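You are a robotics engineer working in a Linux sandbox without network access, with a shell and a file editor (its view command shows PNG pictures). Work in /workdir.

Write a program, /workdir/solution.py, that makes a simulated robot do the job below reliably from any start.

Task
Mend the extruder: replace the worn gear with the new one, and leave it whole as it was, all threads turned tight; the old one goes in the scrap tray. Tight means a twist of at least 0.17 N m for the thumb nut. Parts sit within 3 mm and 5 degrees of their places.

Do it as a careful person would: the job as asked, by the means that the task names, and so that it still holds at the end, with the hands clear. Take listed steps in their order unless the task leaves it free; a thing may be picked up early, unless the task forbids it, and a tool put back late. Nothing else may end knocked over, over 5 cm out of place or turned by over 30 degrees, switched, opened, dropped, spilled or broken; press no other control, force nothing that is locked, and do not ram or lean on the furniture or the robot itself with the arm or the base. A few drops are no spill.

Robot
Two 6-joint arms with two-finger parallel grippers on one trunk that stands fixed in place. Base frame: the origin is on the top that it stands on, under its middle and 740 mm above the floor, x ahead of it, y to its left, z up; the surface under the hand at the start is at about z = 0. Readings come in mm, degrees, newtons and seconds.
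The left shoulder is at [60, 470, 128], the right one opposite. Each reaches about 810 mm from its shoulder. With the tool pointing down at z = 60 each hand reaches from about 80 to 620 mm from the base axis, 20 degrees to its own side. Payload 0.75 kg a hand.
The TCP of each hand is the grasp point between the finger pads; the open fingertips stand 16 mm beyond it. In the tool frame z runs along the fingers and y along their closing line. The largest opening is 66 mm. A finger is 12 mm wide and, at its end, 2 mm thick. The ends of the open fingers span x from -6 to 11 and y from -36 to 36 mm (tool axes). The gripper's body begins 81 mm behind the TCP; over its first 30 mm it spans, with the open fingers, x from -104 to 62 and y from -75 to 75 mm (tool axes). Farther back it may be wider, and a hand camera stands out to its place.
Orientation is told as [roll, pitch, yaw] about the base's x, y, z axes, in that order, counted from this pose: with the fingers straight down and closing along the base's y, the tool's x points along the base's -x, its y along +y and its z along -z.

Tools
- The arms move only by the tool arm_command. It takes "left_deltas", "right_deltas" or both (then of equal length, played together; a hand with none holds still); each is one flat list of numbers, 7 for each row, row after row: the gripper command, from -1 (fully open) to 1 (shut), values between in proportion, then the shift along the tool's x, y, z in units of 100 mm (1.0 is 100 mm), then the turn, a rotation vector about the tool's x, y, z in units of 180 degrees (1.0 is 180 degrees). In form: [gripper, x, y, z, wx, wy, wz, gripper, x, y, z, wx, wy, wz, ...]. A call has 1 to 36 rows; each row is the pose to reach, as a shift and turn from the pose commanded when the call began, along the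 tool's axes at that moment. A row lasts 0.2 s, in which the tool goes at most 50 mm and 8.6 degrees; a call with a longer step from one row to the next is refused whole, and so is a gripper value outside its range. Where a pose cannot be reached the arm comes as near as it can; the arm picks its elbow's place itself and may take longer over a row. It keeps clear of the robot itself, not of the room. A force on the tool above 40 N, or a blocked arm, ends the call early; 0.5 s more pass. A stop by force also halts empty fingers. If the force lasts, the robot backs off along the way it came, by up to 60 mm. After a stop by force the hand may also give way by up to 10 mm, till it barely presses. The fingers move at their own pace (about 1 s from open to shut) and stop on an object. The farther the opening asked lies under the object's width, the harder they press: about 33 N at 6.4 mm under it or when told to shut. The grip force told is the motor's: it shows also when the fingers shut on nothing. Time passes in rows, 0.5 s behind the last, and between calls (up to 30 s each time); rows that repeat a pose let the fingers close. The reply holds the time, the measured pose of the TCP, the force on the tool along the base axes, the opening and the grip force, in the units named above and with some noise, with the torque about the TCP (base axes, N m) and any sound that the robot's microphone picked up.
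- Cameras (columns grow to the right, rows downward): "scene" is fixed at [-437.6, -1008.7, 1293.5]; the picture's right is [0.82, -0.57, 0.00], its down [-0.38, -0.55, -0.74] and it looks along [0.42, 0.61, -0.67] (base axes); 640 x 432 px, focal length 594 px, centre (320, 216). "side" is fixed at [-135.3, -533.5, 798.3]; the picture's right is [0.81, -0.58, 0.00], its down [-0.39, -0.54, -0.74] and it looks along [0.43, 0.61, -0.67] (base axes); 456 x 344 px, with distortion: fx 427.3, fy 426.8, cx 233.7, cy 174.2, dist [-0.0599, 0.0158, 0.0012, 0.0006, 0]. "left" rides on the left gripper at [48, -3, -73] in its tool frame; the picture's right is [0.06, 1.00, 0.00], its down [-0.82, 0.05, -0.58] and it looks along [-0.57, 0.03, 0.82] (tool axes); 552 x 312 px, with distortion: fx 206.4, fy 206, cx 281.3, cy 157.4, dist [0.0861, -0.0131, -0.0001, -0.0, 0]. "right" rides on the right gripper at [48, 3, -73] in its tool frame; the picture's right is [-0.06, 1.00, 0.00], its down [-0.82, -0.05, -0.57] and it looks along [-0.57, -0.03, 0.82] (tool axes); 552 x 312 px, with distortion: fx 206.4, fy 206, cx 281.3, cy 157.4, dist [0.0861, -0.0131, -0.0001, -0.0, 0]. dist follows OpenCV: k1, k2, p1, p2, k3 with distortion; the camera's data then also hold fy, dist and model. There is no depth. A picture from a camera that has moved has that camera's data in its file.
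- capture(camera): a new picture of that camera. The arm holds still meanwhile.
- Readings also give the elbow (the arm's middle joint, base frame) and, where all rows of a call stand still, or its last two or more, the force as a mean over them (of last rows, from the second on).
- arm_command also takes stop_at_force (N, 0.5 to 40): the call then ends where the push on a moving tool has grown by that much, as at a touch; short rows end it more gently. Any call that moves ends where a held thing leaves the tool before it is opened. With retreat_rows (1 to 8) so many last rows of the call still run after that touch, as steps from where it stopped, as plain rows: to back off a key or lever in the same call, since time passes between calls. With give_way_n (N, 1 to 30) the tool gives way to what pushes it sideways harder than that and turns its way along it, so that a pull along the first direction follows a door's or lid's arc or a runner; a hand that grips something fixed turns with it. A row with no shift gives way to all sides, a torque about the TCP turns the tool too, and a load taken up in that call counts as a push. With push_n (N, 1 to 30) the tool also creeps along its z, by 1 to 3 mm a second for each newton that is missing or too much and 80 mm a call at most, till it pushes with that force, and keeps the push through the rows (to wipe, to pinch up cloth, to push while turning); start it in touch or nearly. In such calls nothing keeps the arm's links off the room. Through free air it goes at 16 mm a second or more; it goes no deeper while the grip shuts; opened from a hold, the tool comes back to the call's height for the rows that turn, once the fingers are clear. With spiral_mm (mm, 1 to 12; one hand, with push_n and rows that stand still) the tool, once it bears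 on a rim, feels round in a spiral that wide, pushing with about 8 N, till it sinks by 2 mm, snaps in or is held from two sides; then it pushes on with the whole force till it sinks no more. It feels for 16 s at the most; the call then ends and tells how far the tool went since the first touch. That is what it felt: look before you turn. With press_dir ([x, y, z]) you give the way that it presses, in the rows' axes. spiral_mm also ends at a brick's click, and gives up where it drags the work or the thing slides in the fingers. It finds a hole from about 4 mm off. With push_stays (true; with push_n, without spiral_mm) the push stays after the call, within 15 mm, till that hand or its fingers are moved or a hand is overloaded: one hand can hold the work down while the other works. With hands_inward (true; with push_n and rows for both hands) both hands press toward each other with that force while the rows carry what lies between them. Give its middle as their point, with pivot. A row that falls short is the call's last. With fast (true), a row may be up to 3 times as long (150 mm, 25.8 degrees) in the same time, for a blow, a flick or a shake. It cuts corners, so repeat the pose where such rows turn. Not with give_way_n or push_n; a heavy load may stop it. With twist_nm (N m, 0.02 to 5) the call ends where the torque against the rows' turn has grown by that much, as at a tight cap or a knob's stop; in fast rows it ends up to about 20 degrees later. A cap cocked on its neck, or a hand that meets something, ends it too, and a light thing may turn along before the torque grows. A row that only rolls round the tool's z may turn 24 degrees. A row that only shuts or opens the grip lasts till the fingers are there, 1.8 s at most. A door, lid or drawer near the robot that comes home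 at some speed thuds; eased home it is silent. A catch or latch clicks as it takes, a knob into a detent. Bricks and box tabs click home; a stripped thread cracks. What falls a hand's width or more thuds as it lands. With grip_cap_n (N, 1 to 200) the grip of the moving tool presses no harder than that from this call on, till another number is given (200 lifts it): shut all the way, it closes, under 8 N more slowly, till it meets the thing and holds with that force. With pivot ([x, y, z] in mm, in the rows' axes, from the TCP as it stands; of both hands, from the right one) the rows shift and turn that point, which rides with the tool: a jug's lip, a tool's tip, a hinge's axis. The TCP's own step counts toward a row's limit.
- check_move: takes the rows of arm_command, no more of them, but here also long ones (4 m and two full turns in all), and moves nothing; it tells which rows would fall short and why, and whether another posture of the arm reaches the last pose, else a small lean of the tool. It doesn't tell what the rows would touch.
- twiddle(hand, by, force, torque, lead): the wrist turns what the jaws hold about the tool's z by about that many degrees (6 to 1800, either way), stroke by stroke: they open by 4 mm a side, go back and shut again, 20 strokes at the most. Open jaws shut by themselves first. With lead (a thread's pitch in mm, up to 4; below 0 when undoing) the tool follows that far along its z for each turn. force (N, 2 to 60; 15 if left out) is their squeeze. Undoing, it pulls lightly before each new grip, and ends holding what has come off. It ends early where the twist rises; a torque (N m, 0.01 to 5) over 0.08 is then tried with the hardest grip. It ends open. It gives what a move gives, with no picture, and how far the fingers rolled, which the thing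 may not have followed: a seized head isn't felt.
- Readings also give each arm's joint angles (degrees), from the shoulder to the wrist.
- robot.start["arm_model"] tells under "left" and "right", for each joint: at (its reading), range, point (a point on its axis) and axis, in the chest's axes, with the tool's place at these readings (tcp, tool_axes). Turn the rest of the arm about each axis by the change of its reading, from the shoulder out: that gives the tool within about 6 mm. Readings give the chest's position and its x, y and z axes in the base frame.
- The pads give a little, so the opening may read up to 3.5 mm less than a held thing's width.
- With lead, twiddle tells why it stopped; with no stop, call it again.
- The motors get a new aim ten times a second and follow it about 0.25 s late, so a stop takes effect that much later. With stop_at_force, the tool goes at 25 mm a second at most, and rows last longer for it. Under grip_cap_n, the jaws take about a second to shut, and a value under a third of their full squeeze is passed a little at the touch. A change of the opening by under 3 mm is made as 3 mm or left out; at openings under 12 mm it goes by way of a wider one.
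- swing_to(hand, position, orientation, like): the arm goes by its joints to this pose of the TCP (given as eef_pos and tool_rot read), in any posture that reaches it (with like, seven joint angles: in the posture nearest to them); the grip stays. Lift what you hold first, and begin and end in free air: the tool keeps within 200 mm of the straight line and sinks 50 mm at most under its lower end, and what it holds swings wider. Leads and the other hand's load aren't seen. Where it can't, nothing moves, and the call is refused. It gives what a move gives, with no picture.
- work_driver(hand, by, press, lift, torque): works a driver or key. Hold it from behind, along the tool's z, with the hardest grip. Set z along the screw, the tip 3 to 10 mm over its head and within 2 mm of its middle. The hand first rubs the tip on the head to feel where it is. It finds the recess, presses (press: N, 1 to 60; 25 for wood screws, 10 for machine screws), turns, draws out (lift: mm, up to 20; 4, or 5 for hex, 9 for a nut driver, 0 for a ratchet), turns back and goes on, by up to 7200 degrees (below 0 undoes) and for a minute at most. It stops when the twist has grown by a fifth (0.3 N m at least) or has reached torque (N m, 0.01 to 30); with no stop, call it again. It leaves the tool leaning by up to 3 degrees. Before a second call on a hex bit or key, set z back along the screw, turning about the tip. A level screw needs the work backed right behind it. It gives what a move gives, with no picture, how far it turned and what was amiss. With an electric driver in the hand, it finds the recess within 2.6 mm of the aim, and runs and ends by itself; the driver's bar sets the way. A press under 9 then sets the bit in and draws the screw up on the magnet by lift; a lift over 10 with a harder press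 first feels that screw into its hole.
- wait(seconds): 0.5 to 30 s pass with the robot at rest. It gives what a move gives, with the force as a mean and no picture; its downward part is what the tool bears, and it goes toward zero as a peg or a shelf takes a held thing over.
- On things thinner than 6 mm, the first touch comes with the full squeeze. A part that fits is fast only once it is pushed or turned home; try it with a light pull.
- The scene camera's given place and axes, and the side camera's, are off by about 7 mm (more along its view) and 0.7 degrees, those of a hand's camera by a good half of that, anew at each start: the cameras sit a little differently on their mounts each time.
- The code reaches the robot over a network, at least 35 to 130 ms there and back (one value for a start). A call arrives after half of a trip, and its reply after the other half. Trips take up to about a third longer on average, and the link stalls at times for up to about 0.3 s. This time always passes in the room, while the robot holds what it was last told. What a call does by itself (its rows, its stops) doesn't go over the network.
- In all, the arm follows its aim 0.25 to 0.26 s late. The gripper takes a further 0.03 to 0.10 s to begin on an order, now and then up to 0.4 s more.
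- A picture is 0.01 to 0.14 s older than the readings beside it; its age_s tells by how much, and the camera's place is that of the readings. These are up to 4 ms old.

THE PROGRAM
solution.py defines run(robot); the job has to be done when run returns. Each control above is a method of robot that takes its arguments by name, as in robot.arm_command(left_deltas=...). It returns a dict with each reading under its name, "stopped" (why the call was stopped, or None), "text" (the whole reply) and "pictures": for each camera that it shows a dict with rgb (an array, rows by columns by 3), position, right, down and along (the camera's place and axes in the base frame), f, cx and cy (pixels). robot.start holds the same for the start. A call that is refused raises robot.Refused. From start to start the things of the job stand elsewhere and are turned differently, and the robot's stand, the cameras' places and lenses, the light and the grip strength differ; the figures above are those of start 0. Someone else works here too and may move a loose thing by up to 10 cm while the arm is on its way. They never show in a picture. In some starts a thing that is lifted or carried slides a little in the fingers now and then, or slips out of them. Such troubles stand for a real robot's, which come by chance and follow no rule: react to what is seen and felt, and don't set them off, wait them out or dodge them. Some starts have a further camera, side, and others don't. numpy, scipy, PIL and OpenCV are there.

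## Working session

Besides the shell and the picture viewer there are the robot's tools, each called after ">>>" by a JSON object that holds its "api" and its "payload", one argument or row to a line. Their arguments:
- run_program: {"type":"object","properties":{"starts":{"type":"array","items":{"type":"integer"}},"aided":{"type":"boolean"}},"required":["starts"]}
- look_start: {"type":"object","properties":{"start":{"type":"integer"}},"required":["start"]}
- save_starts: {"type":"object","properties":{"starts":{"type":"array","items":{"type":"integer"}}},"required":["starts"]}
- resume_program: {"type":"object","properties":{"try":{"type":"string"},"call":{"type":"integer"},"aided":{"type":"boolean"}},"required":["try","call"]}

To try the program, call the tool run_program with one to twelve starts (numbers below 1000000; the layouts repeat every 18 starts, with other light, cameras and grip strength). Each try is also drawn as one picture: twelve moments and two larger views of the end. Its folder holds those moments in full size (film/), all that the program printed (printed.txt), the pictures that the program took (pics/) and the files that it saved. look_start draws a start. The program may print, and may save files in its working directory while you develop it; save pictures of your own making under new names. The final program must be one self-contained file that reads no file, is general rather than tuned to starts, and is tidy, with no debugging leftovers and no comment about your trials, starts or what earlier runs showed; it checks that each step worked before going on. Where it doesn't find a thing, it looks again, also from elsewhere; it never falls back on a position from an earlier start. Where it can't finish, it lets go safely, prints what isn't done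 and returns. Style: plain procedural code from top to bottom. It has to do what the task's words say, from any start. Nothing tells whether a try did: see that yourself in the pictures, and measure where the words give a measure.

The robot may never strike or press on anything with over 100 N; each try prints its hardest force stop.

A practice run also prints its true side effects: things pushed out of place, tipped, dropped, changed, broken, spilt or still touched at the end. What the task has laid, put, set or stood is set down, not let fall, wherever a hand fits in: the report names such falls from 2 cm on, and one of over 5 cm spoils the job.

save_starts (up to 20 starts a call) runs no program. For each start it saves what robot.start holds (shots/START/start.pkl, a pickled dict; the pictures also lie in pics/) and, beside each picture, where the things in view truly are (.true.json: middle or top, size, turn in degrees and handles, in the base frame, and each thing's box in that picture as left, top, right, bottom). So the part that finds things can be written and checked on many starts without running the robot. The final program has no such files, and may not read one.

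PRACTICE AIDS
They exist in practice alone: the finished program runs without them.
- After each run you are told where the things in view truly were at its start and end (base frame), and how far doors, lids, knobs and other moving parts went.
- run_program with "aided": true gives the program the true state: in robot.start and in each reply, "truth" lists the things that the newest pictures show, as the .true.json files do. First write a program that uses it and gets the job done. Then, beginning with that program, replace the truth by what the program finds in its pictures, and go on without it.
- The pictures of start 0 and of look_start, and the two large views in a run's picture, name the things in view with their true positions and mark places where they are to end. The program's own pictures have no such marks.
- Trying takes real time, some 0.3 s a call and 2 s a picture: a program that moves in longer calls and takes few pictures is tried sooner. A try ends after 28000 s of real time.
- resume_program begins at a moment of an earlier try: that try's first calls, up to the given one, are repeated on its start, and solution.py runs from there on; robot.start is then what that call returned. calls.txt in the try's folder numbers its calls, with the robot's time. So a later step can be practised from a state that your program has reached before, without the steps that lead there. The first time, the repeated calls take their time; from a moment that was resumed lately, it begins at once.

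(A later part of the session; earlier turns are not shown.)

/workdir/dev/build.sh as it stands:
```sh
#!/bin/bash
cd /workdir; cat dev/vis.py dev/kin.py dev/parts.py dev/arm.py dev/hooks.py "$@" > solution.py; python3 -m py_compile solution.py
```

```bash
cd /workdir && cat dev/kin.py dev/parts.py dev/arm.py dev/hooks.py dev/x1.py
```

```text
JOINTS = [0, 1, 3, 4, 5, 6]
DOWN = np.diag([-1.0, 1.0, -1.0])

def read_tool(r, hand):
    return frame(Rot.from_euler("xyz", r[hand + "_tool_rot"], degrees=True).as_matrix() @ DOWN, r[hand + "_eef_pos"])

def chain(model, chest, q):
    """Tool frame and Jacobian (mm and degrees for each degree) at six joint angles."""
    T, axes, points = frame(p=chest), [], []
    for j, angle in zip(JOINTS, q):
        axis, point = unit(np.array(model["axis"][j])), np.array(model["point"][j])
        axes.append(T[:3, :3] @ axis), points.append(carry(T, point))
        R = spin(axis * (angle - model["at"][j]))
        T = T @ frame(R, point - R @ point)
    T = T @ frame(Rot.from_matrix(np.array(model["tool_axes"]).T).as_matrix(), model["tcp"])
    return T, np.vstack([np.radians(np.cross(axes, T[:3, 3] - np.array(points))).T, np.array(axes).T])

def gap(A, B):
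    return np.r_[B[:3, 3] - A[:3, 3], turn_of(B @ inv(A))]

def solve(model, chest, T, q):
    q = np.array(q, float)
    for _ in range(30):
        now, J = chain(model, chest, q)
        step = np.linalg.solve(J.T @ J + 1e-4 * np.eye(6), J.T @ gap(now, T))
        q += step * min(1, 20 / (np.abs(step).max() + 1e-9))
        if np.abs(step).max() < 1e-4:
            break
    return q
# ---------------------------------------------------------------- the extruder
# Every part is drawn where it sits in the whole extruder: x along the base plate, z up from the table.

STUD_A, STUD_B, SHAFT, PIN, POST = (-66.0, 0.0), (42.0, 16.0), (-25.1, 0.0), (6.8, 0.0), (42.0, -16.0)
FRAME = [slab(-89.7, 89.7, -51.8, 51.8, 0, 9.6, 0.01, "base"), slab(-79.8, 65.8, -28.4, 28.4, 49.5, 55.2, 0.01, "deck"),
         slab(-72, 60, -20, 20, 9.6, 49.5, 0.01, "base", edges=False)]
SHAPES = {
    "knob": [disc(*SHAFT, 13.55, 90.2, 107.5, "green")],
    "nut A": [disc(*STUD_A, 11.55, 86, 98.9, "brass")],
    "nut B": [disc(*STUD_B, 11.55, 86, 98.9, "brass")],
    "cover": [slab(-78.1, 56.1, -26.1, 26.1, 80.2, 86, 8.5, "orange", [(*PIN, 13.8)])],
    "lever": [slab(33, 51, -50, 26, 67, 79, 5.5, "blue")],
    "worn gear": [disc(*PIN, 22.5, 57.5, 65.5, "brown", edges=False), disc(*PIN, 7, 65.5, 79, "brown", edges=False)],
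    "new gear": [disc(*PIN, 22.5, 57.5, 65.5, "white"), disc(*PIN, 7, 65.5, 79, "brass")],
}
# ---------------------------------------------------------------- the arms

from types import SimpleNamespace
S = SimpleNamespace()
TIP = 16.3
STIFF = np.array([1e9, 4.0, 4.0, 1e9, 2.5, 1e9])
PLAY = np.array([0.15, 0.35, 0.28, 0.1, 0.14, 0.1])

def begin(robot):
    S.robot, S.now, S.chest = robot, dict(robot.start), np.array(robot.start["chest position"])
    S.arm = {}
    for hand in ("left", "right"):
        S.arm[hand] = SimpleNamespace(model=robot.start["arm_model"][hand], bias=np.zeros(6), grip=-1.0, held=None,
                                      aim=read_tool(S.now, hand), mount=None)

def joints(hand):
    return solve(S.arm[hand].model, S.chest, read_tool(S.now, hand), np.array(S.now[hand + "_joint angles"])[JOINTS])

def tool(hand):
    """Where the tool truly is, as far as the last look tells."""
    arm = S.arm[hand]
    return chain(arm.model, S.chest, joints(hand) + arm.bias)[0]

def width(hand):
    return S.now[hand + "_width"]

def call(hand, name, **kw):
    reply = getattr(S.robot, name)(**kw)
    S.now.update(reply)
    trace(hand, name, kw, reply)
    return reply

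def play(hand, poses, **kw):
    """Run rows through poses given as the arm reads them."""
    arm = S.arm[hand]
    for k in range(0, len(poses), 36):
        rows = []
        for T in poses[k:k + 36]:
            D = inv(arm.aim) @ T
            rows += [arm.grip, *(D[:3, 3] / 100), *(turn_of(D) / 180)]
        reply = call(hand, "arm_command", **{hand + "_deltas": [float(v) for v in rows]}, **kw)
        arm.aim = T
        if reply["stopped"] or "push_n" in kw or "give_way_n" in kw:
            arm.aim = read_tool(S.now, hand)
            break
    return reply

def as_read(hand, T):
    arm = S.arm[hand]
    return chain(arm.model, S.chest, solve(arm.model, S.chest, T, joints(hand) + arm.bias) - arm.bias)[0]

def steps(A, B, mm, degrees=7.0):
    g = gap(A, B)
    n = int(max(np.linalg.norm(g[:3]) / mm, np.linalg.norm(g[3:]) / degrees)) + 1
    return [frame(spin(g[3:] * t) @ A[:3, :3], A[:3, 3] + g[:3] * t) for t in np.arange(1, n + 1) / n]

def move(hand, T, mm=30.0, **kw):
    path = steps(S.arm[hand].aim, as_read(hand, T), mm)
    return play(hand, path + path[-1:], **kw)

def lag(hand):
    """How far each motor's aim lies ahead of its joint, from the torque that it tells."""
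    J = chain(S.arm[hand].model, S.chest, joints(hand))[1]
    F = np.array(S.now[hand + "_wrist_force"])
    M = np.array(S.now[hand + "_moment"]) + np.cross([0, 0, 0.2], F)
    return -(np.degrees(J[:3]).T @ F / 1000 + J[3:].T @ M) / STIFF

def settle(hand, T, tol=0.5, tol_z=1.0, tries=10):
    """Work the joints through their friction till the tool stands at T."""
    arm = S.arm[hand]
    for _ in range(tries):
        g = gap(tool(hand), T)
        if np.hypot(*g[:2]) < tol and abs(g[2]) < tol_z and np.abs(g[3:]).max() < 0.8:
            return True
        q = joints(hand)
        J = chain(arm.model, S.chest, q + arm.bias)[1]
        weight = np.array([1, 1, 0.6, 0.8, 0.8, 1.0])
        A = J * weight[:, None]
        want = np.linalg.solve(A.T @ A + np.diag([0.3, 1.5, 1.0, 0.1, 0.1, 0.01]), A.T @ (weight * g))
        ahead = np.where(STIFF < 10, PLAY * np.clip(want / 0.08, -1, 1) - lag(hand), 0)
        c = solve(arm.model, S.chest, arm.aim, q)
        play(hand, [chain(arm.model, S.chest, c + want + 0.7 * ahead)[0]] * 3)
    return False

def open_to(hand, mm, **kw):
    arm = S.arm[hand]
    arm.grip = float(np.clip(1 - mm / 33.0, -1, 1))
    return play(hand, [arm.aim], **kw)

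def picture(hand):
    return S.robot.capture(camera=hand)["pictures"][hand]

def calibrate(hand):
    arm = S.arm[hand]
    pics = [(S.robot.start["pictures"][hand], S.robot.start[hand + "_width"])]
    arm.mount, good = fit_mount(pics, inv(read_tool(S.robot.start, hand)) @ camera_frame(pics[0][0]))

def whole():
    return FRAME + [s for name in S.fitted for s in SHAPES[name]]

def look(hand, span=12, yaws=(0,), doubt=(3.0, 1.5)):
    """Take a picture and correct the arm's readings by where it shows the extruder."""
    arm = S.arm[hand]
    view = make_view(picture(hand), arm.mount, width(hand))
    T = inv(tool(hand) @ arm.mount) @ S.place
    bodies = [(whole(), T)]
    if arm.held:
        bodies.append((SHAPES[arm.held], inv(arm.mount) @ arm.hold))
    centre = carry(inv(S.place), tool(hand)[:3, 3])
    bodies[0] = (whole(), seek_body(view, bodies, 0, span, yaws, centre=centre)[0])
    fit = fit_body(view, bodies, 0, [doubt[0]] * 3 + [doubt[1]] * 3, (5, 3, 2, 1.5), centre=centre, prior=T)
    true = S.place @ inv(fit["T"]) @ inv(arm.mount)
    note(hand, "look", view, [fit], gap(tool(hand), true))
    if fit["good"] > 0.45 and fit["count"] > 30:
        q = joints(hand)
        arm.bias = solve(arm.model, S.chest, true, q + arm.bias) - q
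    return view

def upright(x, y, tip_z, yaw):
    """The tool pointing down, in the extruder's frame."""
    return flat(x, y, tip_z + TIP, yaw) @ frame(DOWN)
import pickle as _pk
_n = [0, 0]
np.set_printoptions(suppress=True, linewidth=220, precision=1)
def trace(hand, name, kw, r):
    _n[0] += 1
    k = {a: b for a, b in kw.items() if 'deltas' not in a}
    t = carry(inv(S.place), tool(hand)[:3, 3] + TIP * tool(hand)[:3, 2]) if getattr(S, 'place', None) is not None else tool(hand)[:3, 3]
    extra = [l for l in r['text'].split('\n') if not l.startswith(('left_', 'right_', 'time', 'chest', 'left joints', 'right joints'))]
    print(f"#{_n[0]} {hand[0]} {name[:4]} tip", t, 'F', r[hand + '_wrist_force'], 'Mz', r[hand + '_moment'][2], 'w', r[hand + '_width'], r[hand + '_grip_force'], k or '', r['stopped'] or '', extra or '')
def note(hand, tag, view, fits, extra=None):
    _n[1] += 1
    print(f'  v{_n[1]} {tag}', [(round(float(f['good']), 2), f['count']) for f in fits], extra if extra is not None else '')
    a = S.arm[hand]
    _pk.dump(dict(tag=tag, hand=hand, pic=view['pic'], mount=a.mount, width=width(hand), read=read_tool(S.now, hand), tool=tool(hand), place=getattr(S, 'place', None), fitted=list(S.fitted), held=a.held, hold=getattr(a, 'hold', None),
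                  fits=[{k: (v if k != 'e' else dict(P=v['P'])) for k, v in f.items() if k in ('T', 'e', 'hit', 'good', 'count', 'sd')} for f in fits]), open(f'v{_n[1]:03d}.pkl', 'wb'))
_picture = picture
def picture(hand):
    _n[0] += 1
    return _picture(hand)
def servo(hand, T, n=2):
    for _ in range(n):
        move(hand, S.place @ T); look(hand)
    settle(hand, S.place @ T); look(hand)
def run(robot):
    begin(robot); h = 'left'; calibrate(h)
    ex = [t for t in robot.start['truth'] if t['name'] == 'extruder'][0]
    S.place = flat(*ex['centre'][:2], 0, ex['yaw']); S.fitted = ['knob', 'nut A', 'nut B', 'cover', 'lever', 'worn gear']
    move('right', flat(280, -280, 250) @ frame(DOWN))
    move(h, S.place @ upright(0, 0, 150, 90)); look(h, 45, (-6, -3, 0, 3, 6), (10, 4))
    open_to(h, 42)
    servo(h, upright(*SHAFT, 115, 90), 1)
    move(h, S.place @ upright(*SHAFT, 96, 90), 6); settle(h, S.place @ upright(*SHAFT, 94, 90)); look(h)
    open_to(h, 0); look(h)
    for z in (97, 100, 104, 108, 114, 125):
        move(h, S.place @ upright(*SHAFT, z, 90), 3)
    S.fitted.remove('knob'); S.arm[h].held = 'knob'; S.arm[h].hold = inv(upright(*SHAFT, 94, 90)); look(h)
    P = (-70, -95)
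    move(h, S.place @ upright(*P, 125, 90)); move(h, S.place @ upright(*P, 25, 90)); look(h)
    move(h, S.place @ upright(*P, -8, 90), 3, stop_at_force=4); look(h)
    open_to(h, 42); S.arm[h].held = None
    move(h, S.place @ upright(*P, 40, 90)); look(h)
    move(h, S.place @ upright(*P, 125, 90)); open_to(h, 36)
    servo(h, upright(*STUD_A, 108, 90), 1)
    move(h, S.place @ upright(*STUD_A, 91, 90), 6); settle(h, S.place @ upright(*STUD_A, 88.5, 90)); look(h)
    for i in range(4):
        r = call(h, 'twiddle', hand=h, by=-720, lead=-1.0, force=30); S.arm[h].aim = read_tool(S.now, h); print(r[h + '_tool_rot'])
        look(h)
```

```bash
cd /workdir && cat runs/009_start0/printed.txt | cut -c1-330; cat dev/show.py dev/dbg.py dev/bundle.py dev/t4.py dev/mont.py
```

```text
#1 r arm_ tip [ 337.  -231.9  232.1] F [6.0, 5.6, 2.7] Mz 0.0 w 65.9 0.0   
#2 l arm_ tip [ -0.2   1.5 154.7] F [0.9, 0.0, 4.8] Mz -0.04 w 65.9 0.1   
  v1 look [(0.85, 251)] [0.5 1.5 1.1 0.  0.5 1.6]
#4 l arm_ tip [ -1.3   3.2 155.2] F [0.0, 1.1, 1.7] Mz 0.03 w 42.0 0.1   
#5 l arm_ tip [-24.9   3.  111.7] F [6.1, -10.1, 0.4] Mz 0.05 w 42.0 0.0   
  v2 look [(0.81, 209)] [-0.5 -0.4  0.1  0.3 -0.4 -0. ]
#7 l arm_ tip [-25.2   0.5 112.1] F [1.5, -1.2, -5.1] Mz 0.0 w 42.0 0.0   
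#8 l arm_ tip [-25.8  -1.7 113.2] F [1.6, -3.7, -4.1] Mz -0.03 w 42.0 0.1   
#9 l arm_ tip [-25.2  -1.7 115.3] F [2.7, -4.6, -1.4] Mz -0.01 w 42.0 0.0   
#10 l arm_ tip [-25.   -1.  115.6] F [3.0, -6.7, 1.2] Mz 0.03 w 42.0 0.1   
#11 l arm_ tip [-24.7   0.5 115. ] F [2.1, -6.4, 2.3] Mz 0.03 w 42.0 0.0   
#12 l arm_ tip [-24.8   0.7 114.9] F [2.3, -6.3, 1.0] Mz 0.0 w 42.0 0.0   
#13 l arm_ tip [-24.8   2.2 114.8] F [2.2, -2.5, -2.8] Mz 0.0 w 42.0 0.1   
#14 l arm_ tip [-25.5  -0.2 115. ] F [1.9, -2.0, 0.8] Mz 0.01 w 42.0 0.1   
  v3 look [(0.8, 200)] [ 0.2 -0.1 -0.1  0.1 -0.  -0. ]
#16 l arm_ tip [-23.6  -0.8  99.6] F [-0.5, -1.0, 4.3] Mz 0.02 w 42.0 0.0   
#17 l arm_ tip [-25.3  -0.2  94.7] F [-0.6, -0.5, 4.2] Mz -0.05 w 42.0 0.2   
  v4 look [(0.74, 205)] [-0.   0.1  0.   0.  -0.1 -0. ]
#19 l arm_ tip [-25.    0.   93.5] F [1.2, -3.4, 4.4] Mz 0.0 w 26.7 33.1   
  v5 look [(0.74, 175)] [-0.2 -0.1  0.1  0.1  0.1  0.1]
#21 l arm_ tip [-25.4  -0.6  95.2] F [-1.6, 0.6, -1.0] Mz 0.06 w 26.7 32.8   ['heard: pop']
#22 l arm_ tip [-25.4  -0.6  95.4] F [-1.1, 1.3, -4.8] Mz -0.01 w 26.7 32.9   
#23 l arm_ tip [-25.5  -0.4  97.1] F [2.4, -4.7, -8.8] Mz 0.03 w 26.7 32.8   
#24 l arm_ tip [-25.3  -0.5 100.4] F [1.3, -3.9, -7.0] Mz 0.03 w 26.7 32.5   
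#25 l arm_ tip [-26.6  -0.3 108.3] F [0.3, -0.9, -6.4] Mz 0.09 w 26.7 32.9   
#26 l arm_ tip [-25.2  -0.5 118.8] F [0.4, 0.2, -6.7] Mz 0.04 w 26.7 33.0   
  v6 look [(0.79, 124)] [ 0.2 -0.2  0.1  0.   0.1  0. ]
#28 l arm_ tip [-68.9 -91.9 121.2] F [2.5, -9.9, 2.2] Mz 0.02 w 26.7 33.0   
#29 l arm_ tip [-68.5 -92.8  27.9] F [1.4, -0.9, 4.1] Mz 0.04 w 26.7 32.7   
  v7 look [(0.84, 71)] [ 1.1  0.5 -0.4 -0.1  0.2  0.2]
#31 l arm_ tip [-66.1 -93.3   3.3] F [-0.1, 1.3, -0.5] Mz 0.0 w 26.7 33.2 {'stop_at_force': 4} stopped in row 11 (left hand): the force on the tool changed by as much as was asked; the commanded pose now lies on the row's line, as far along as the tool got ["stopped in row 11 (left hand): the force on the tool changed by as much
  v8 look [(0.76, 56)] [-0.9 -0.4  1.1 -0.2  0.  -0. ]
#33 l arm_ tip [-67.1 -92.9   4.6] F [0.3, -2.3, 0.5] Mz 0.0 w 41.9 0.1   
#34 l arm_ tip [-74.3 -91.   32.2] F [0.6, 0.2, -7.1] Mz -0.03 w 41.9 0.1   
  v9 look [(0.74, 90)] [ 0.6  0.5 -1.5  0.3 -0.  -0.1]
#36 l arm_ tip [-74.4 -93.7 118.7] F [0.1, -0.3, -6.2] Mz -0.04 w 41.9 0.2   
#37 l arm_ tip [-74.3 -94.  120.2] F [1.6, -6.7, -1.2] Mz 0.0 w 35.8 0.2   
#38 l arm_ tip [-67.8  -1.9 107.4] F [3.7, -9.6, 1.7] Mz -0.01 w 35.8 0.1   
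  v10 look [(0.8, 172)] [-0.7 -0.6  0.3  0.  -0.5  0. ]
#40 l arm_ tip [-66.6   0.8 107.7] F [-0.3, -1.9, -1.4] Mz 0.01 w 35.8 0.0   
#41 l arm_ tip [-65.3   0.6 107.3] F [4.6, -8.5, 0.8] Mz 0.02 w 35.8 0.1   
#42 l arm_ tip [-65.8  -0.5 107.3] F [3.5, -7.8, 0.2] Mz -0.02 w 35.8 0.0   
#43 l arm_ tip [-66.   -0.6 107.7] F [3.9, -7.8, -1.6] Mz 0.01 w 35.8 0.0   
#44 l arm_ tip [-66.5  -0.4 107.6] F [0.9, -2.4, -3.4] Mz 0.06 w 35.8 0.0   
#45 l arm_ tip [-66.5   0.2 108.1] F [1.7, -2.4, -3.0] Mz 0.0 w 35.8 0.0   
#46 l arm_ tip [-65.    0.6 107.8] F [2.1, -4.0, 0.7] Mz 0.01 w 35.8 0.0   
#47 l arm_ tip [-65.1   0.7 107.8] F [2.0, -3.6, -0.8] Mz -0.02 w 35.8 0.1   
#48 l arm_ tip [-66.7   1.  108. ] F [0.5, 0.9, -2.6] Mz 0.01 w 35.8 0.1   
#49 l arm_ tip [-66.7   0.3 108. ] F [0.1, 0.2, -0.4] Mz -0.03 w 35.8 0.1   
  v11 look [(0.74, 164)] [-0.1  0.1  0.2 -0.1  0.2 -0.1]
#51 l arm_ tip [-66.5  -0.6  94.4] F [1.0, -1.1, 5.7] Mz 0.0 w 35.8 0.1   
#52 l arm_ tip [-66.   -0.8  88.9] F [0.3, -0.7, 4.4] Mz 0.0 w 35.8 0.0   
#53 l arm_ tip [-65.9  -0.9  88. ] F [0.4, -2.4, 3.4] Mz -0.04 w 35.8 0.0   
#54 l arm_ tip [-66.2  -0.6  87.6] F [2.4, -7.0, -0.3] Mz 0.0 w 35.8 0.1   
#55 l arm_ tip [-66.    0.5  88.1] F [3.0, -8.7, -1.0] Mz 0.02 w 35.8 0.0   
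  v12 look [(0.6, 175)] [ 0.2  0.  -0.1  0.2 -0.3 -0. ]
Traceback (most recent call last):
  File "solution.py", line 526, in run
    r = call(h, 'twiddle', hand=h, by=-720, lead=-1.0, force=30); S.arm[h].aim = read_tool(S.now, h); print(r[h + '_tool_rot'])
TypeError: call() got multiple values for argument 'hand'
import sys;sys.path.insert(0,'/workdir/dev')
from dbg import *;from mont import mont
import argparse,glob
def getv(run,k):
    d=pickle.load(open(glob.glob(f'/workdir/runs/{int(run):03d}_*')[0]+f'/v{k:03d}.pkl','rb'));v=make_view(d['pic'],d['mount'],d['width']);v['d']=d;return v
if __name__=='__main__':
    a=argparse.ArgumentParser();a.add_argument('run');a.add_argument('k',type=int,nargs='+');a.add_argument('-c',type=int,default=3);a.add_argument('-s',type=int,default=2);a.add_argument('--crop',type=int,nargs=4,default=(130,0,430,190));a.add_argument('--raw',action='store_true')
    a=a.parse_args();ims=[]
    for k in a.k:
        v=getv(a.run,k);im=np.ascontiguousarray(overlay(v,[],[] if a.raw else v['d']['fits'],a.s,a.crop));cv2.putText(im,f"{k} {v['d']['tag']}",(3,14),0,.5,(0,255,255),1);ims.append(im)
    mont(ims,'/workdir/pics/m.png',min(a.c,len(ims)))
from vis import *
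import pickle
from fing2 import pose as fpose
from fing import rpy
exec(open('/workdir/dev/kin.py').read())
np.set_printoptions(suppress=True,linewidth=200,precision=2)
def overlay(view,bodies,fits=(),scale=3,crop=None,ground='table',gamma=0.75,allw=False):
    im=(255*(view['rgb']/255)**gamma).astype(np.uint8)[...,::-1]
    im=cv2.resize(np.ascontiguousarray(im),None,fx=scale,fy=scale,interpolation=cv2.INTER_CUBIC)
    S=lambda uv:tuple(np.round(((np.array(uv)+.5)*scale-.5)*8).astype(int).tolist())
    cs,_=cv2.findContours((view['free']>.5).astype(np.uint8),cv2.RETR_LIST,cv2.CHAIN_APPROX_SIMPLE)
    cv2.drawContours(im,[c*scale for c in cs],-1,(120,120,0),1)
    if fits:
        for f in fits:
            if 'e' not in f: continue
            uv=pixels(view['pic'],plane(carry(f['T'],f['e']['P'])))
            for p,h in zip(uv,f['hit']): cv2.circle(im,S(p),10,(255,255,0) if h else (255,0,255),-1,cv2.LINE_AA,3)
    else:
        for k,(sh,T) in enumerate(bodies):
            if allw:
                P=np.vstack([outline(s,inv(T)[:3,3],1.5)[0] for s in sh]);Q=carry(T,P)
            else: Q=carry(T,model_edges(view,bodies,k,ground)['P'])
            for p in pixels(view['pic'],plane(Q)): cv2.circle(im,S(p),8,(255,255,0),-1,cv2.LINE_AA,3)
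    if crop: im=im[crop[1]*scale:crop[3]*scale,crop[0]*scale:crop[2]*scale]
    return im
FM,FX=pickle.load(open('/workdir/dev/fing.pkl','rb'))
def mount0(h='left',k=0):
    R,t=fpose(h,FX[k]);return frame(p=[-3.35,0,0])@frame(spin([0,-.69,0]))@frame(R,t)
def loadview(f,h='left',mount=None):
    d=pickle.load(open(f,'rb'));m=mount0(h) if mount is None else mount
    v=make_view(d['pictures'][h],m,d[h+'_width']);v['tool']=frame(rpy(*d[h+'_tool_rot']),d[h+'_eef_pos']);v['cam']=v['tool']@m;v['d']=d
    return v
from dbg import *
def points(shape,like,eye,f):
    return np.vstack([outline(s,eye,4.5/f*np.linalg.norm(np.r_[l['c'],l['z'][1]]-eye),l)[0] for s,l in zip(shape,like) if l['edges']])
def bundle(make,par,views,free,reaches=(3,2,2,1.5),psd=2.0,verbose=True):
    """views: dicts with 'T' (camera<-body), optional 'others','ground','state','sigma'"""
    par=dict(par);par0=dict(par);nf=len(free)
    for reach in reaches:
        rows=[]
        for v in views:
            mk=lambda p:make(p,v.get('state'))
            sh=mk(par);T=v['T'];f=v['pic']['f'];eye=inv(T)[:3,3]
            e=model_edges(v,[(sh,T)]+v.get('others',[]),0,v.get('ground','table'))
            s,w=find_edges(v,plane(carry(T,e['P'])),e['n'],e['step'],reach)
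            ac=lambda T_,P:f*(plane(carry(T_,P))*e['n']).sum(1);a0=ac(T,e['P']);c=e['P'].mean(0)
            Jp=np.array([(ac(nudge(T,.01*d,c),e['P'])-a0)/.01 for d in np.eye(6)]).T
            Jg=np.array([(ac(T,points(mk({**par,k:par[k]+.01}),sh,eye,f)[e['index']])-a0)/.01 for k in free]).T.reshape(len(s),nf)
            rows.append([s,w,Jp,Jg,c,np.zeros(6),e])
        g=np.zeros(nf);g0=np.array([par[k]-par0[k] for k in free])
        for scale in np.geomspace(reach,.4,8):
            H=np.eye(nf)/psd**2;b=-H@g0;keep=[]
            for (s,w,Jp,Jg,c,x,e),v in zip(rows,views):
                r=s-Jp@x-Jg@g;W=w/(1+(r/scale)**2)**2/.5**2
                A=np.linalg.inv(Jp.T@(Jp*W[:,None])+np.diag(1/np.array(v.get('sigma',[5,5,5,3,3,3.]))**2));B=Jp.T@(Jg*W[:,None]);bp=Jp.T@(W*s)
                H=H+Jg.T@(Jg*W[:,None])-B.T@A@B;b=b+Jg.T@(W*s)-B.T@A@bp;keep.append((A,B,bp))
            g=np.linalg.solve(H,b)
            for row,(A,B,bp) in zip(rows,keep): row[5]=A@(bp-B@g)
        for k,d in zip(free,g): par[k]+=d
        R=[]
        for (s,w,Jp,Jg,c,x,e),v in zip(rows,views):
            v['T']=nudge(v['T'],x,c);r=s-Jp@x-Jg@g;R.append(r[w>.2]);v['fit']=dict(T=v['T'],e=e,hit=(abs(r)<.8)&(w>.2),r=r,w=w)
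        R=np.concatenate(R)
    sd=np.sqrt(np.diag(np.linalg.inv(H)))
    if verbose:
        print('median |r| %.3f inliers %.2f'%(np.median(abs(R)),np.mean(abs(R)<.8)))
        print(', '.join(f'{k}={par[k]:.2f}±{s:.2f}' for k,s in zip(free,sd)))
    return par
import sys;sys.path.insert(0,'dev')
from bundle import *;from mont import mont
P=dict(cx0=-78,cx1=56,cy=26,cz0=80,cz1=86,cr=6,wx=6.8,wr=13,nr=11.8,nz=98.5,kr=13.8,kz0=90,kz1=108,bx=90,by=52,bz=8,dx0=-78,dx1=66,dy=30,dz0=50,dz1=56,lx0=33,lx1=51,ly0=-50,ly1=26,lr=4,kx=-25.1)
def make(p,_=None):
    globals().update(p)
    return [slab(cx0,cx1,-cy,cy,cz0,cz1,cr,'orange',[(wx,0,wr)]),disc(-66,0,nr,cz1,nz,'brass'),disc(42,16,nr,cz1,nz,'brass'),disc(kx,0,kr,kz0,kz1,'green'),
 slab(-bx,bx,-by,by,0,bz,0.01,'base'),slab(dx0,dx1,-dy,dy,dz0,dz1,0.01,'deck'),slab(lx0,lx1,ly0,ly1,67,79,lr,'blue'),slab(-72,60,-20,20,8,50,0.01,'base',edges=False)]
E=flat(242,126,0,-50);V=[]
for f in [f'runs/005_start0/ex{k}.pkl' for k in range(16)]+[f'runs/004_start0/ex{k}.pkl' for k in range(8,13)]:
    v=loadview(f);T=inv(v['cam'])@flat(242,126,0,-51.6)
    T1,sc=seek_body(v,[(make(P),T)],0,30,(0,),centre=(0,0,86))
    v['T']=fit_body(v,[(make(P),T1)],0,[3,3,3,1,1,1],centre=(0,0,86))['T'];V.append(v)
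p=bundle(make,P,V,[k for k in P if k not in('cz1',)])
for v in V:
    Tt=E@inv(v['T'])@inv(mount0());print((Tt[:3,3]-v['tool'][:3,3]).round(1),turn_of(Tt@inv(v['tool'])).round(1),v['fit']['hit'].mean().round(2))
mont([overlay(v,None,[v['fit']],crop=(110,0,450,170)) for v in (V[0],V[1],V[5],V[8],V[14],V[2])],'pics/m.png',2)
import sys,pickle,cv2,numpy as np,glob
def load(f):
    if f.endswith('.pkl'):
        d=pickle.load(open(f,'rb')); p=list(d['pictures'].values())[0]; return np.ascontiguousarray(p['rgb'][...,::-1])
    return cv2.imread(f)
def mont(files,out,cols=2,scale=1,flip=False,crop=None,label=True):
    ims=[]
    for f in files:
        im=load(f) if isinstance(f,str) else f
        if crop: im=im[crop[1]:crop[3],crop[0]:crop[2]]
        if flip: im=im[::-1,::-1]
        im=cv2.resize(np.ascontiguousarray(im),None,fx=scale,fy=scale,interpolation=cv2.INTER_CUBIC)
        if label and isinstance(f,str): cv2.putText(im,f.split('/')[-1][:-4],(3,14),0,0.5,(0,255,255),1)
        ims.append(im)
    H=max(i.shape[0] for i in ims);W=max(i.shape[1] for i in ims)
    ims=[cv2.copyMakeBorder(i,0,H-i.shape[0],0,W-i.shape[1],0) for i in ims]
    while len(ims)%cols: ims.append(np.zeros_like(ims[0]))
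    cv2.imwrite(out,np.vstack([np.hstack(ims[i:i+cols]) for i in range(0,len(ims),cols)]))
if __name__=='__main__':
    import argparse
    a=argparse.ArgumentParser();a.add_argument('f',nargs='+');a.add_argument('-o',default='/workdir/pics/m.png');a.add_argument('-c',type=int,default=2);a.add_argument('-s',type=float,default=1);a.add_argument('--flip',action='store_true');a.add_argument('--crop',type=int,nargs=4)
    a=a.parse_args(); mont(a.f,a.o,a.c,a.s,a.flip,a.crop)
```

View /workdir/start0/pics/000_scene.png

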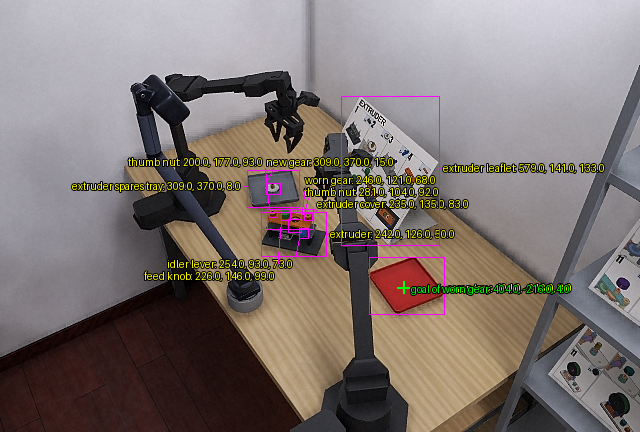

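```bash
cd /workdir && sed -i 's/^def call(hand, name, \*\*kw):/def call(hand, name, \/, **kw):/' dev/arm.py && python3 dev/show.py 9 3 4 5 6 7 8 9 11 12 -c 3 -s 2 && cat shots/0/pics/000_left.true.json 2>/dev/null | head -c 3000; ls shots/0/pics; cat runs/009_start0/calls.txt | tail -5
```

```text
{"time_s": 0.0, "things": [{"name": "extruder", "centre": [242.0, 126.0, 50.0], "size": [180.0, 104.0, 100.0], "yaw": -50.0, "tilt": 0, "foot_top_z": [0.0, 100.0], "box": [135, -5, 286, 83]}, {"name": "new gear", "centre": [309.0, 370.0, 15.0], "size": [47.0, 48.0, 22.0], "yaw": -112.0, "tilt": 0, "foot_top_z": [4.0, 26.0], "box": [351, 60, 384, 92]}, {"name": "idler lever", "centre": [254.0, 93.0, 73.0], "size": [35.0, 76.0, 12.0], "yaw": -50.0, "tilt": 0, "foot_top_z": [67.0, 79.0], "box": [124, -5, 194, 57]}, {"name": "extruder cover", "centre": [235.0, 135.0, 83.0], "size": [134.0, 52.0, 6.0], "yaw": -50.0, "tilt": 0, "foot_top_z": [80.0, 86.0], "box": [139, -4, 247, 57]}, {"name": "thumb nut", "centre": [200.0, 177.0, 93.0], "size": [24.0, 24.0, 13.0], "yaw": -50.0, "tilt": 0, "foot_top_z": [86.0, 99.0]}, {"name": "thumb nut", "centre": [281.0, 104.0, 92.0], "size": [24.0, 24.0, 13.0], "yaw": -50.0, "tilt": 0, "foot_top_z": [86.0, 99.0], "box": [162, 36, 188, 62]}, {"name": "feed knob", "centre": [226.0, 146.0, 99.0], "size": [28.0, 28.0, 18.0], "yaw": -50.0, "tilt": 0, "foot_top_z": [90.0, 108.0], "box": [191, -2, 220, 9]}, {"name": "worn gear", "centre": [246.0, 121.0, 68.0], "size": [47.0, 48.0, 22.0], "yaw": -50.0, "tilt": 0, "foot_top_z": [58.0, 79.0], "box": [175, -3, 201, 29]}, {"name": "extruder tray", "top": [404.0, -216.0, 4.0], "size": [154.0, 154.0], "yaw": -99.0}, {"name": "scrap tray", "centre": [404.0, -216.0, 8.0], "size": [160.0, 160.0, 16.0], "yaw": -99.0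, "tilt": 0, "foot_top_z": [0.0, 16.0], "box": [-15, 50, 66, 124]}, {"name": "extruder spares tray", "centre": [309.0, 370.0, 8.0], "size": [160.0, 160.0, 16.0], "yaw": -112.0, "tilt": 0, "foot_top_z": [0.0, 16.0], "box": [302, -6, 449, 126]}, {"name": "extruder leaflet", "centre": [579.0, 141.0, 133.0], "size": [420.0, 193.0, 265.0], "yaw": -95.0, "tilt": 0, "foot_top_z": [0.0, 265.0], "box": [95, 149, 342, 321]}]}000_left.json
000_left.png
000_left.true.json
000_right.json
000_right.png
000_right.true.json
000_scene.json
000_scene.png
000_scene.true.json
000_side.json
000_side.png
000_side.true.json
52 57.7 s arm_command
53 58.9 s arm_command
54 60.1 s arm_command
55 61.3 s arm_command
56 61.4 s capture
```

View /workdir/pics/m.png

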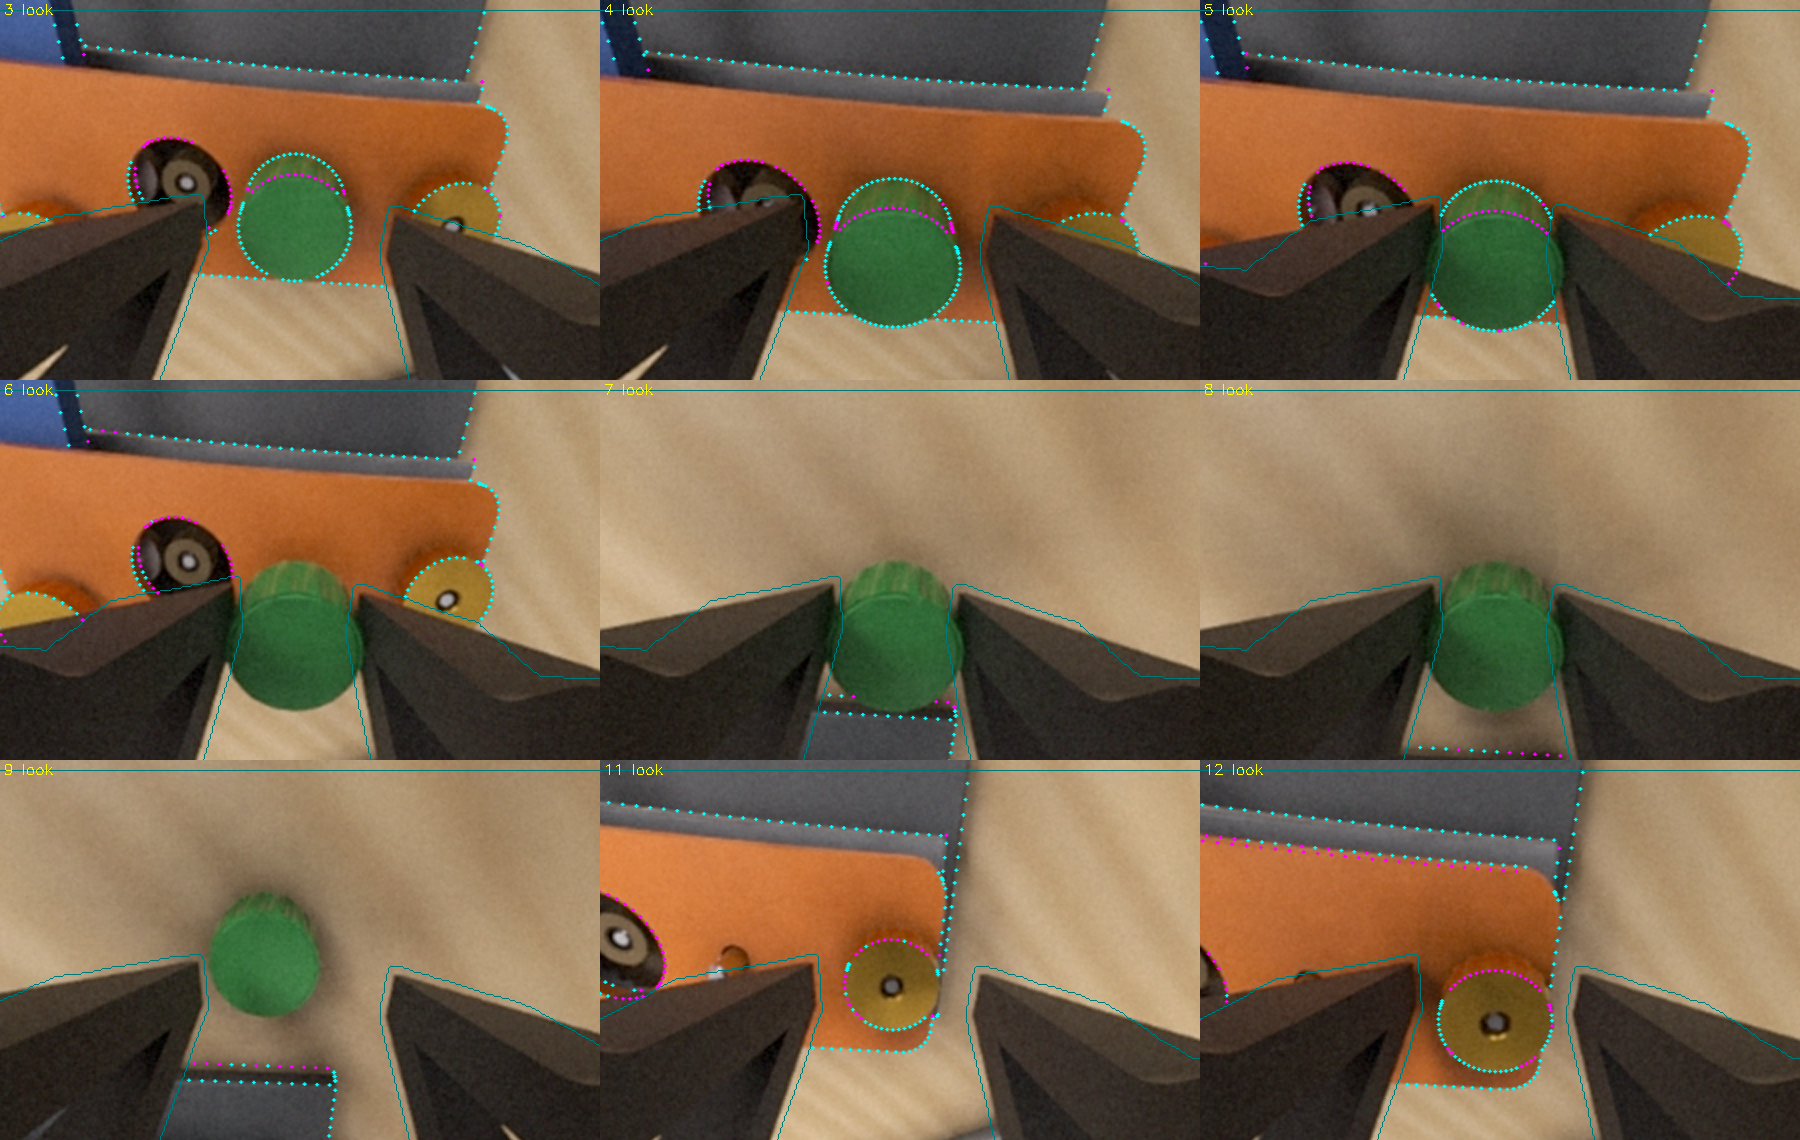

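```bash
cd /workdir && dev/build.sh dev/x1.py && echo ok
```

```text
ok
```

>>> {"api": "run_program", "payload": {
  "starts": [0],
  "aided": true
}}

```text
start 0: the program ran to its end; ended at 155 s after 56 calls; force stops 0; side effects: extruder cover is still touched; extruder nut0 is still touched; picture: runs/010_start0/film.png
truly, at the start (base frame, mm): extruder middle [242.0, 126.0, 50.0], turned -50.0 degrees; new gear middle [309.0, 370.0, 15.0], turned -112.0 degrees; idler lever middle [254.0, 93.0, 73.0], turned -50.0 degrees; extruder cover middle [235.0, 135.0, 83.0], turned -50.0 degrees; thumb nut middle [200.0, 177.0, 93.0], turned -50.0 degrees; thumb nut middle [281.0, 104.0, 92.0], turned -50.0 degrees; feed knob middle [226.0, 146.0, 99.0], turned -50.0 degrees; worn gear middle [246.0, 121.0, 68.0], turned -50.0 degrees; extruder tray top [404.0, -216.0, 4.0], turned -99.0 degrees; scrap tray middle [404.0, -216.0, 8.0], turned -99.0 degrees; extruder spares tray middle [309.0, 370.0, 8.0], turned -112.0 degrees; extruder leaflet middle [579.0, 141.0, 133.0], turned -95.0 degrees
truly, at the end (base frame, mm): extruder middle [242.0, 126.0, 50.0], turned -50.0 degrees; new gear middle [309.0, 370.0, 15.0], turned -112.0 degrees; idler lever middle [254.0, 93.0, 73.0], turned -50.0 degrees; extruder cover middle [234.0, 134.0, 83.0], turned -50.0 degrees; thumb nut middle [200.0, 177.0, 93.0], turned -75.0 degrees; thumb nut middle [281.0, 104.0, 92.0], turned -50.0 degrees; feed knob middle [127.0, 119.0, 9.0], turned -50.0 degrees; worn gear middle [246.0, 121.0, 68.0], turned -50.0 degrees; extruder tray top [404.0, -216.0, 4.0], turned -99.0 degrees; extruder spares tray middle [309.0, 370.0, 8.0], turned -112.0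 degrees; scrap tray middle [404.0, -216.0, 8.0], turned -99.0 degrees; extruder leaflet middle [579.0, 141.0, 133.0], turned -95.0 degrees
 l arm_ tip [-76.  -92.3  32.5] F [0.5, 0.6, -6.9] Mz 0.02 w 41.9 0.0   
  v9 look [(0.79, 95)] [-0.1 -0.7 -0.2  0.1  0.2 -0.1]
#34 l arm_ tip [-74.1 -93.9 117.5] F [-0.5, -1.3, -6.3] Mz 0.03 w 41.9 0.0   
#35 l arm_ tip [-73.9 -93.7 118.5] F [1.0, -4.8, -3.1] Mz 0.02 w 35.8 0.1   
#36 l arm_ tip [-68.7  -0.9 107.6] F [3.2, -10.5, 0.5] Mz -0.05 w 35.8 0.1   
  v10 look [(0.76, 172)] [-1.  -0.5  0.5  0.  -0.3  0. ]
#38 l arm_ tip [-66.6   0.7 108. ] F [0.7, -2.8, 0.4] Mz 0.01 w 35.8 0.1   
#39 l arm_ tip [-66.1   0.5 108. ] F [0.5, -1.5, 1.1] Mz 0.0 w 35.8 0.1   
  v11 look [(0.69, 152)] [ 0.1 -0.   0.1 -0.2  0.1 -0. ]
#41 l arm_ tip [-65.1  -1.   95.3] F [0.6, -0.3, 5.2] Mz 0.01 w 35.8 0.1   
#42 l arm_ tip [-66.2  -0.5  88.9] F [0.8, -0.9, 4.3] Mz 0.05 w 35.8 0.1   
#43 l arm_ tip [-67.   -0.3  87.1] F [2.7, -6.2, 2.2] Mz 0.03 w 35.8 0.0   
#44 l arm_ tip [-66.6   0.4  87.4] F [0.8, 0.1, -3.2] Mz 0.04 w 35.8 0.0   
#45 l arm_ tip [-65.6   0.3  88. ] F [0.6, -1.5, -3.2] Mz -0.02 w 35.8 0.1   
#46 l arm_ tip [-66.1  -0.8  88.7] F [3.4, -8.0, -2.0] Mz -0.01 w 35.8 0.2   
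#47 l arm_ tip [-66.1  -0.4  88.7] F [2.2, -6.7, -0.3] Mz 0.0 w 35.8 0.1   
  v12 look [(0.6, 178)] [-0.   0.1 -0.1  0.3 -0.2  0.1]
#49 l twid tip [-66.7   7.5  86.1] F [-2.6, 2.8, 1.8] Mz 0.25 w 37.7 32.8 {'hand': 'left', 'by': -720, 'lead': -1.0, 'force': 30} the grip shut on nothing ['fingers rolled: -352.0', 'strokes: 5', 'stopped: the grip shut on nothing']
[3.4, -1.1, 117.3]
  v13 look [(0.64, 72)] [ 1.2  1.3  0.3 -0.5  1.3 -0.7]
#51 l twid tip [-67.    8.9  86.4] F [-0.8, 2.0, 2.2] Mz 0.24 w 37.7 32.7 {'hand': 'left', 'by': -720, 'lead': -1.0, 'force': 30} the jaws are shut, and hold nothing ['fingers rolled: 0.0', 'strokes: 0', 'stopped: the jaws are shut, and hold nothing']
[3.4, -1.1, 117.4]
  v14 look [(0.64, 71)] [-0.   0.   0.   0.1  0.  -0.1]
#53 l twid tip [-67.2   8.9  86.4] F [0.5, -2.3, 6.1] Mz 0.26 w 37.7 33.0 {'hand': 'left', 'by': -720, 'lead': -1.0, 'force': 30} the jaws are shut, and hold nothing ['fingers rolled: 0.0', 'strokes: 0', 'stopped: the jaws are shut, and hold nothing']
[3.4, -1.1, 117.4]
  v15 look [(0.65, 72)] [-0.  -0.1 -0.  -0.1  0.   0.1]
#55 l twid tip [-67.1   8.8  86.3] F [-1.2, 0.1, 6.9] Mz 0.3 w 37.7 33.4 {'hand': 'left', 'by': -720, 'lead': -1.0, 'force': 30} the jaws are shut, and hold nothing ['fingers rolled: 0.0', 'strokes: 0', 'stopped: the jaws are shut, and hold nothing']
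[3.5, -1.1, 117.5]
  v16 look [(0.64, 71)] [-0.  0.  0. -0. -0. -0.]
```

```bash
cd /workdir && python3 dev/show.py 10 12 13 14 16 -c 2 -s 3 --crop 130 0 430 220 --raw; cat runs/010_start0/calls.txt | tail -10
```

```text
47 51.3 s arm_command
48 51.4 s capture
49 150.7 s twiddle
50 150.8 s capture
51 152.1 s twiddle
52 152.2 s capture
53 153.4 s twiddle
54 153.5 s capture
55 154.8 s twiddle
56 154.9 s capture
```

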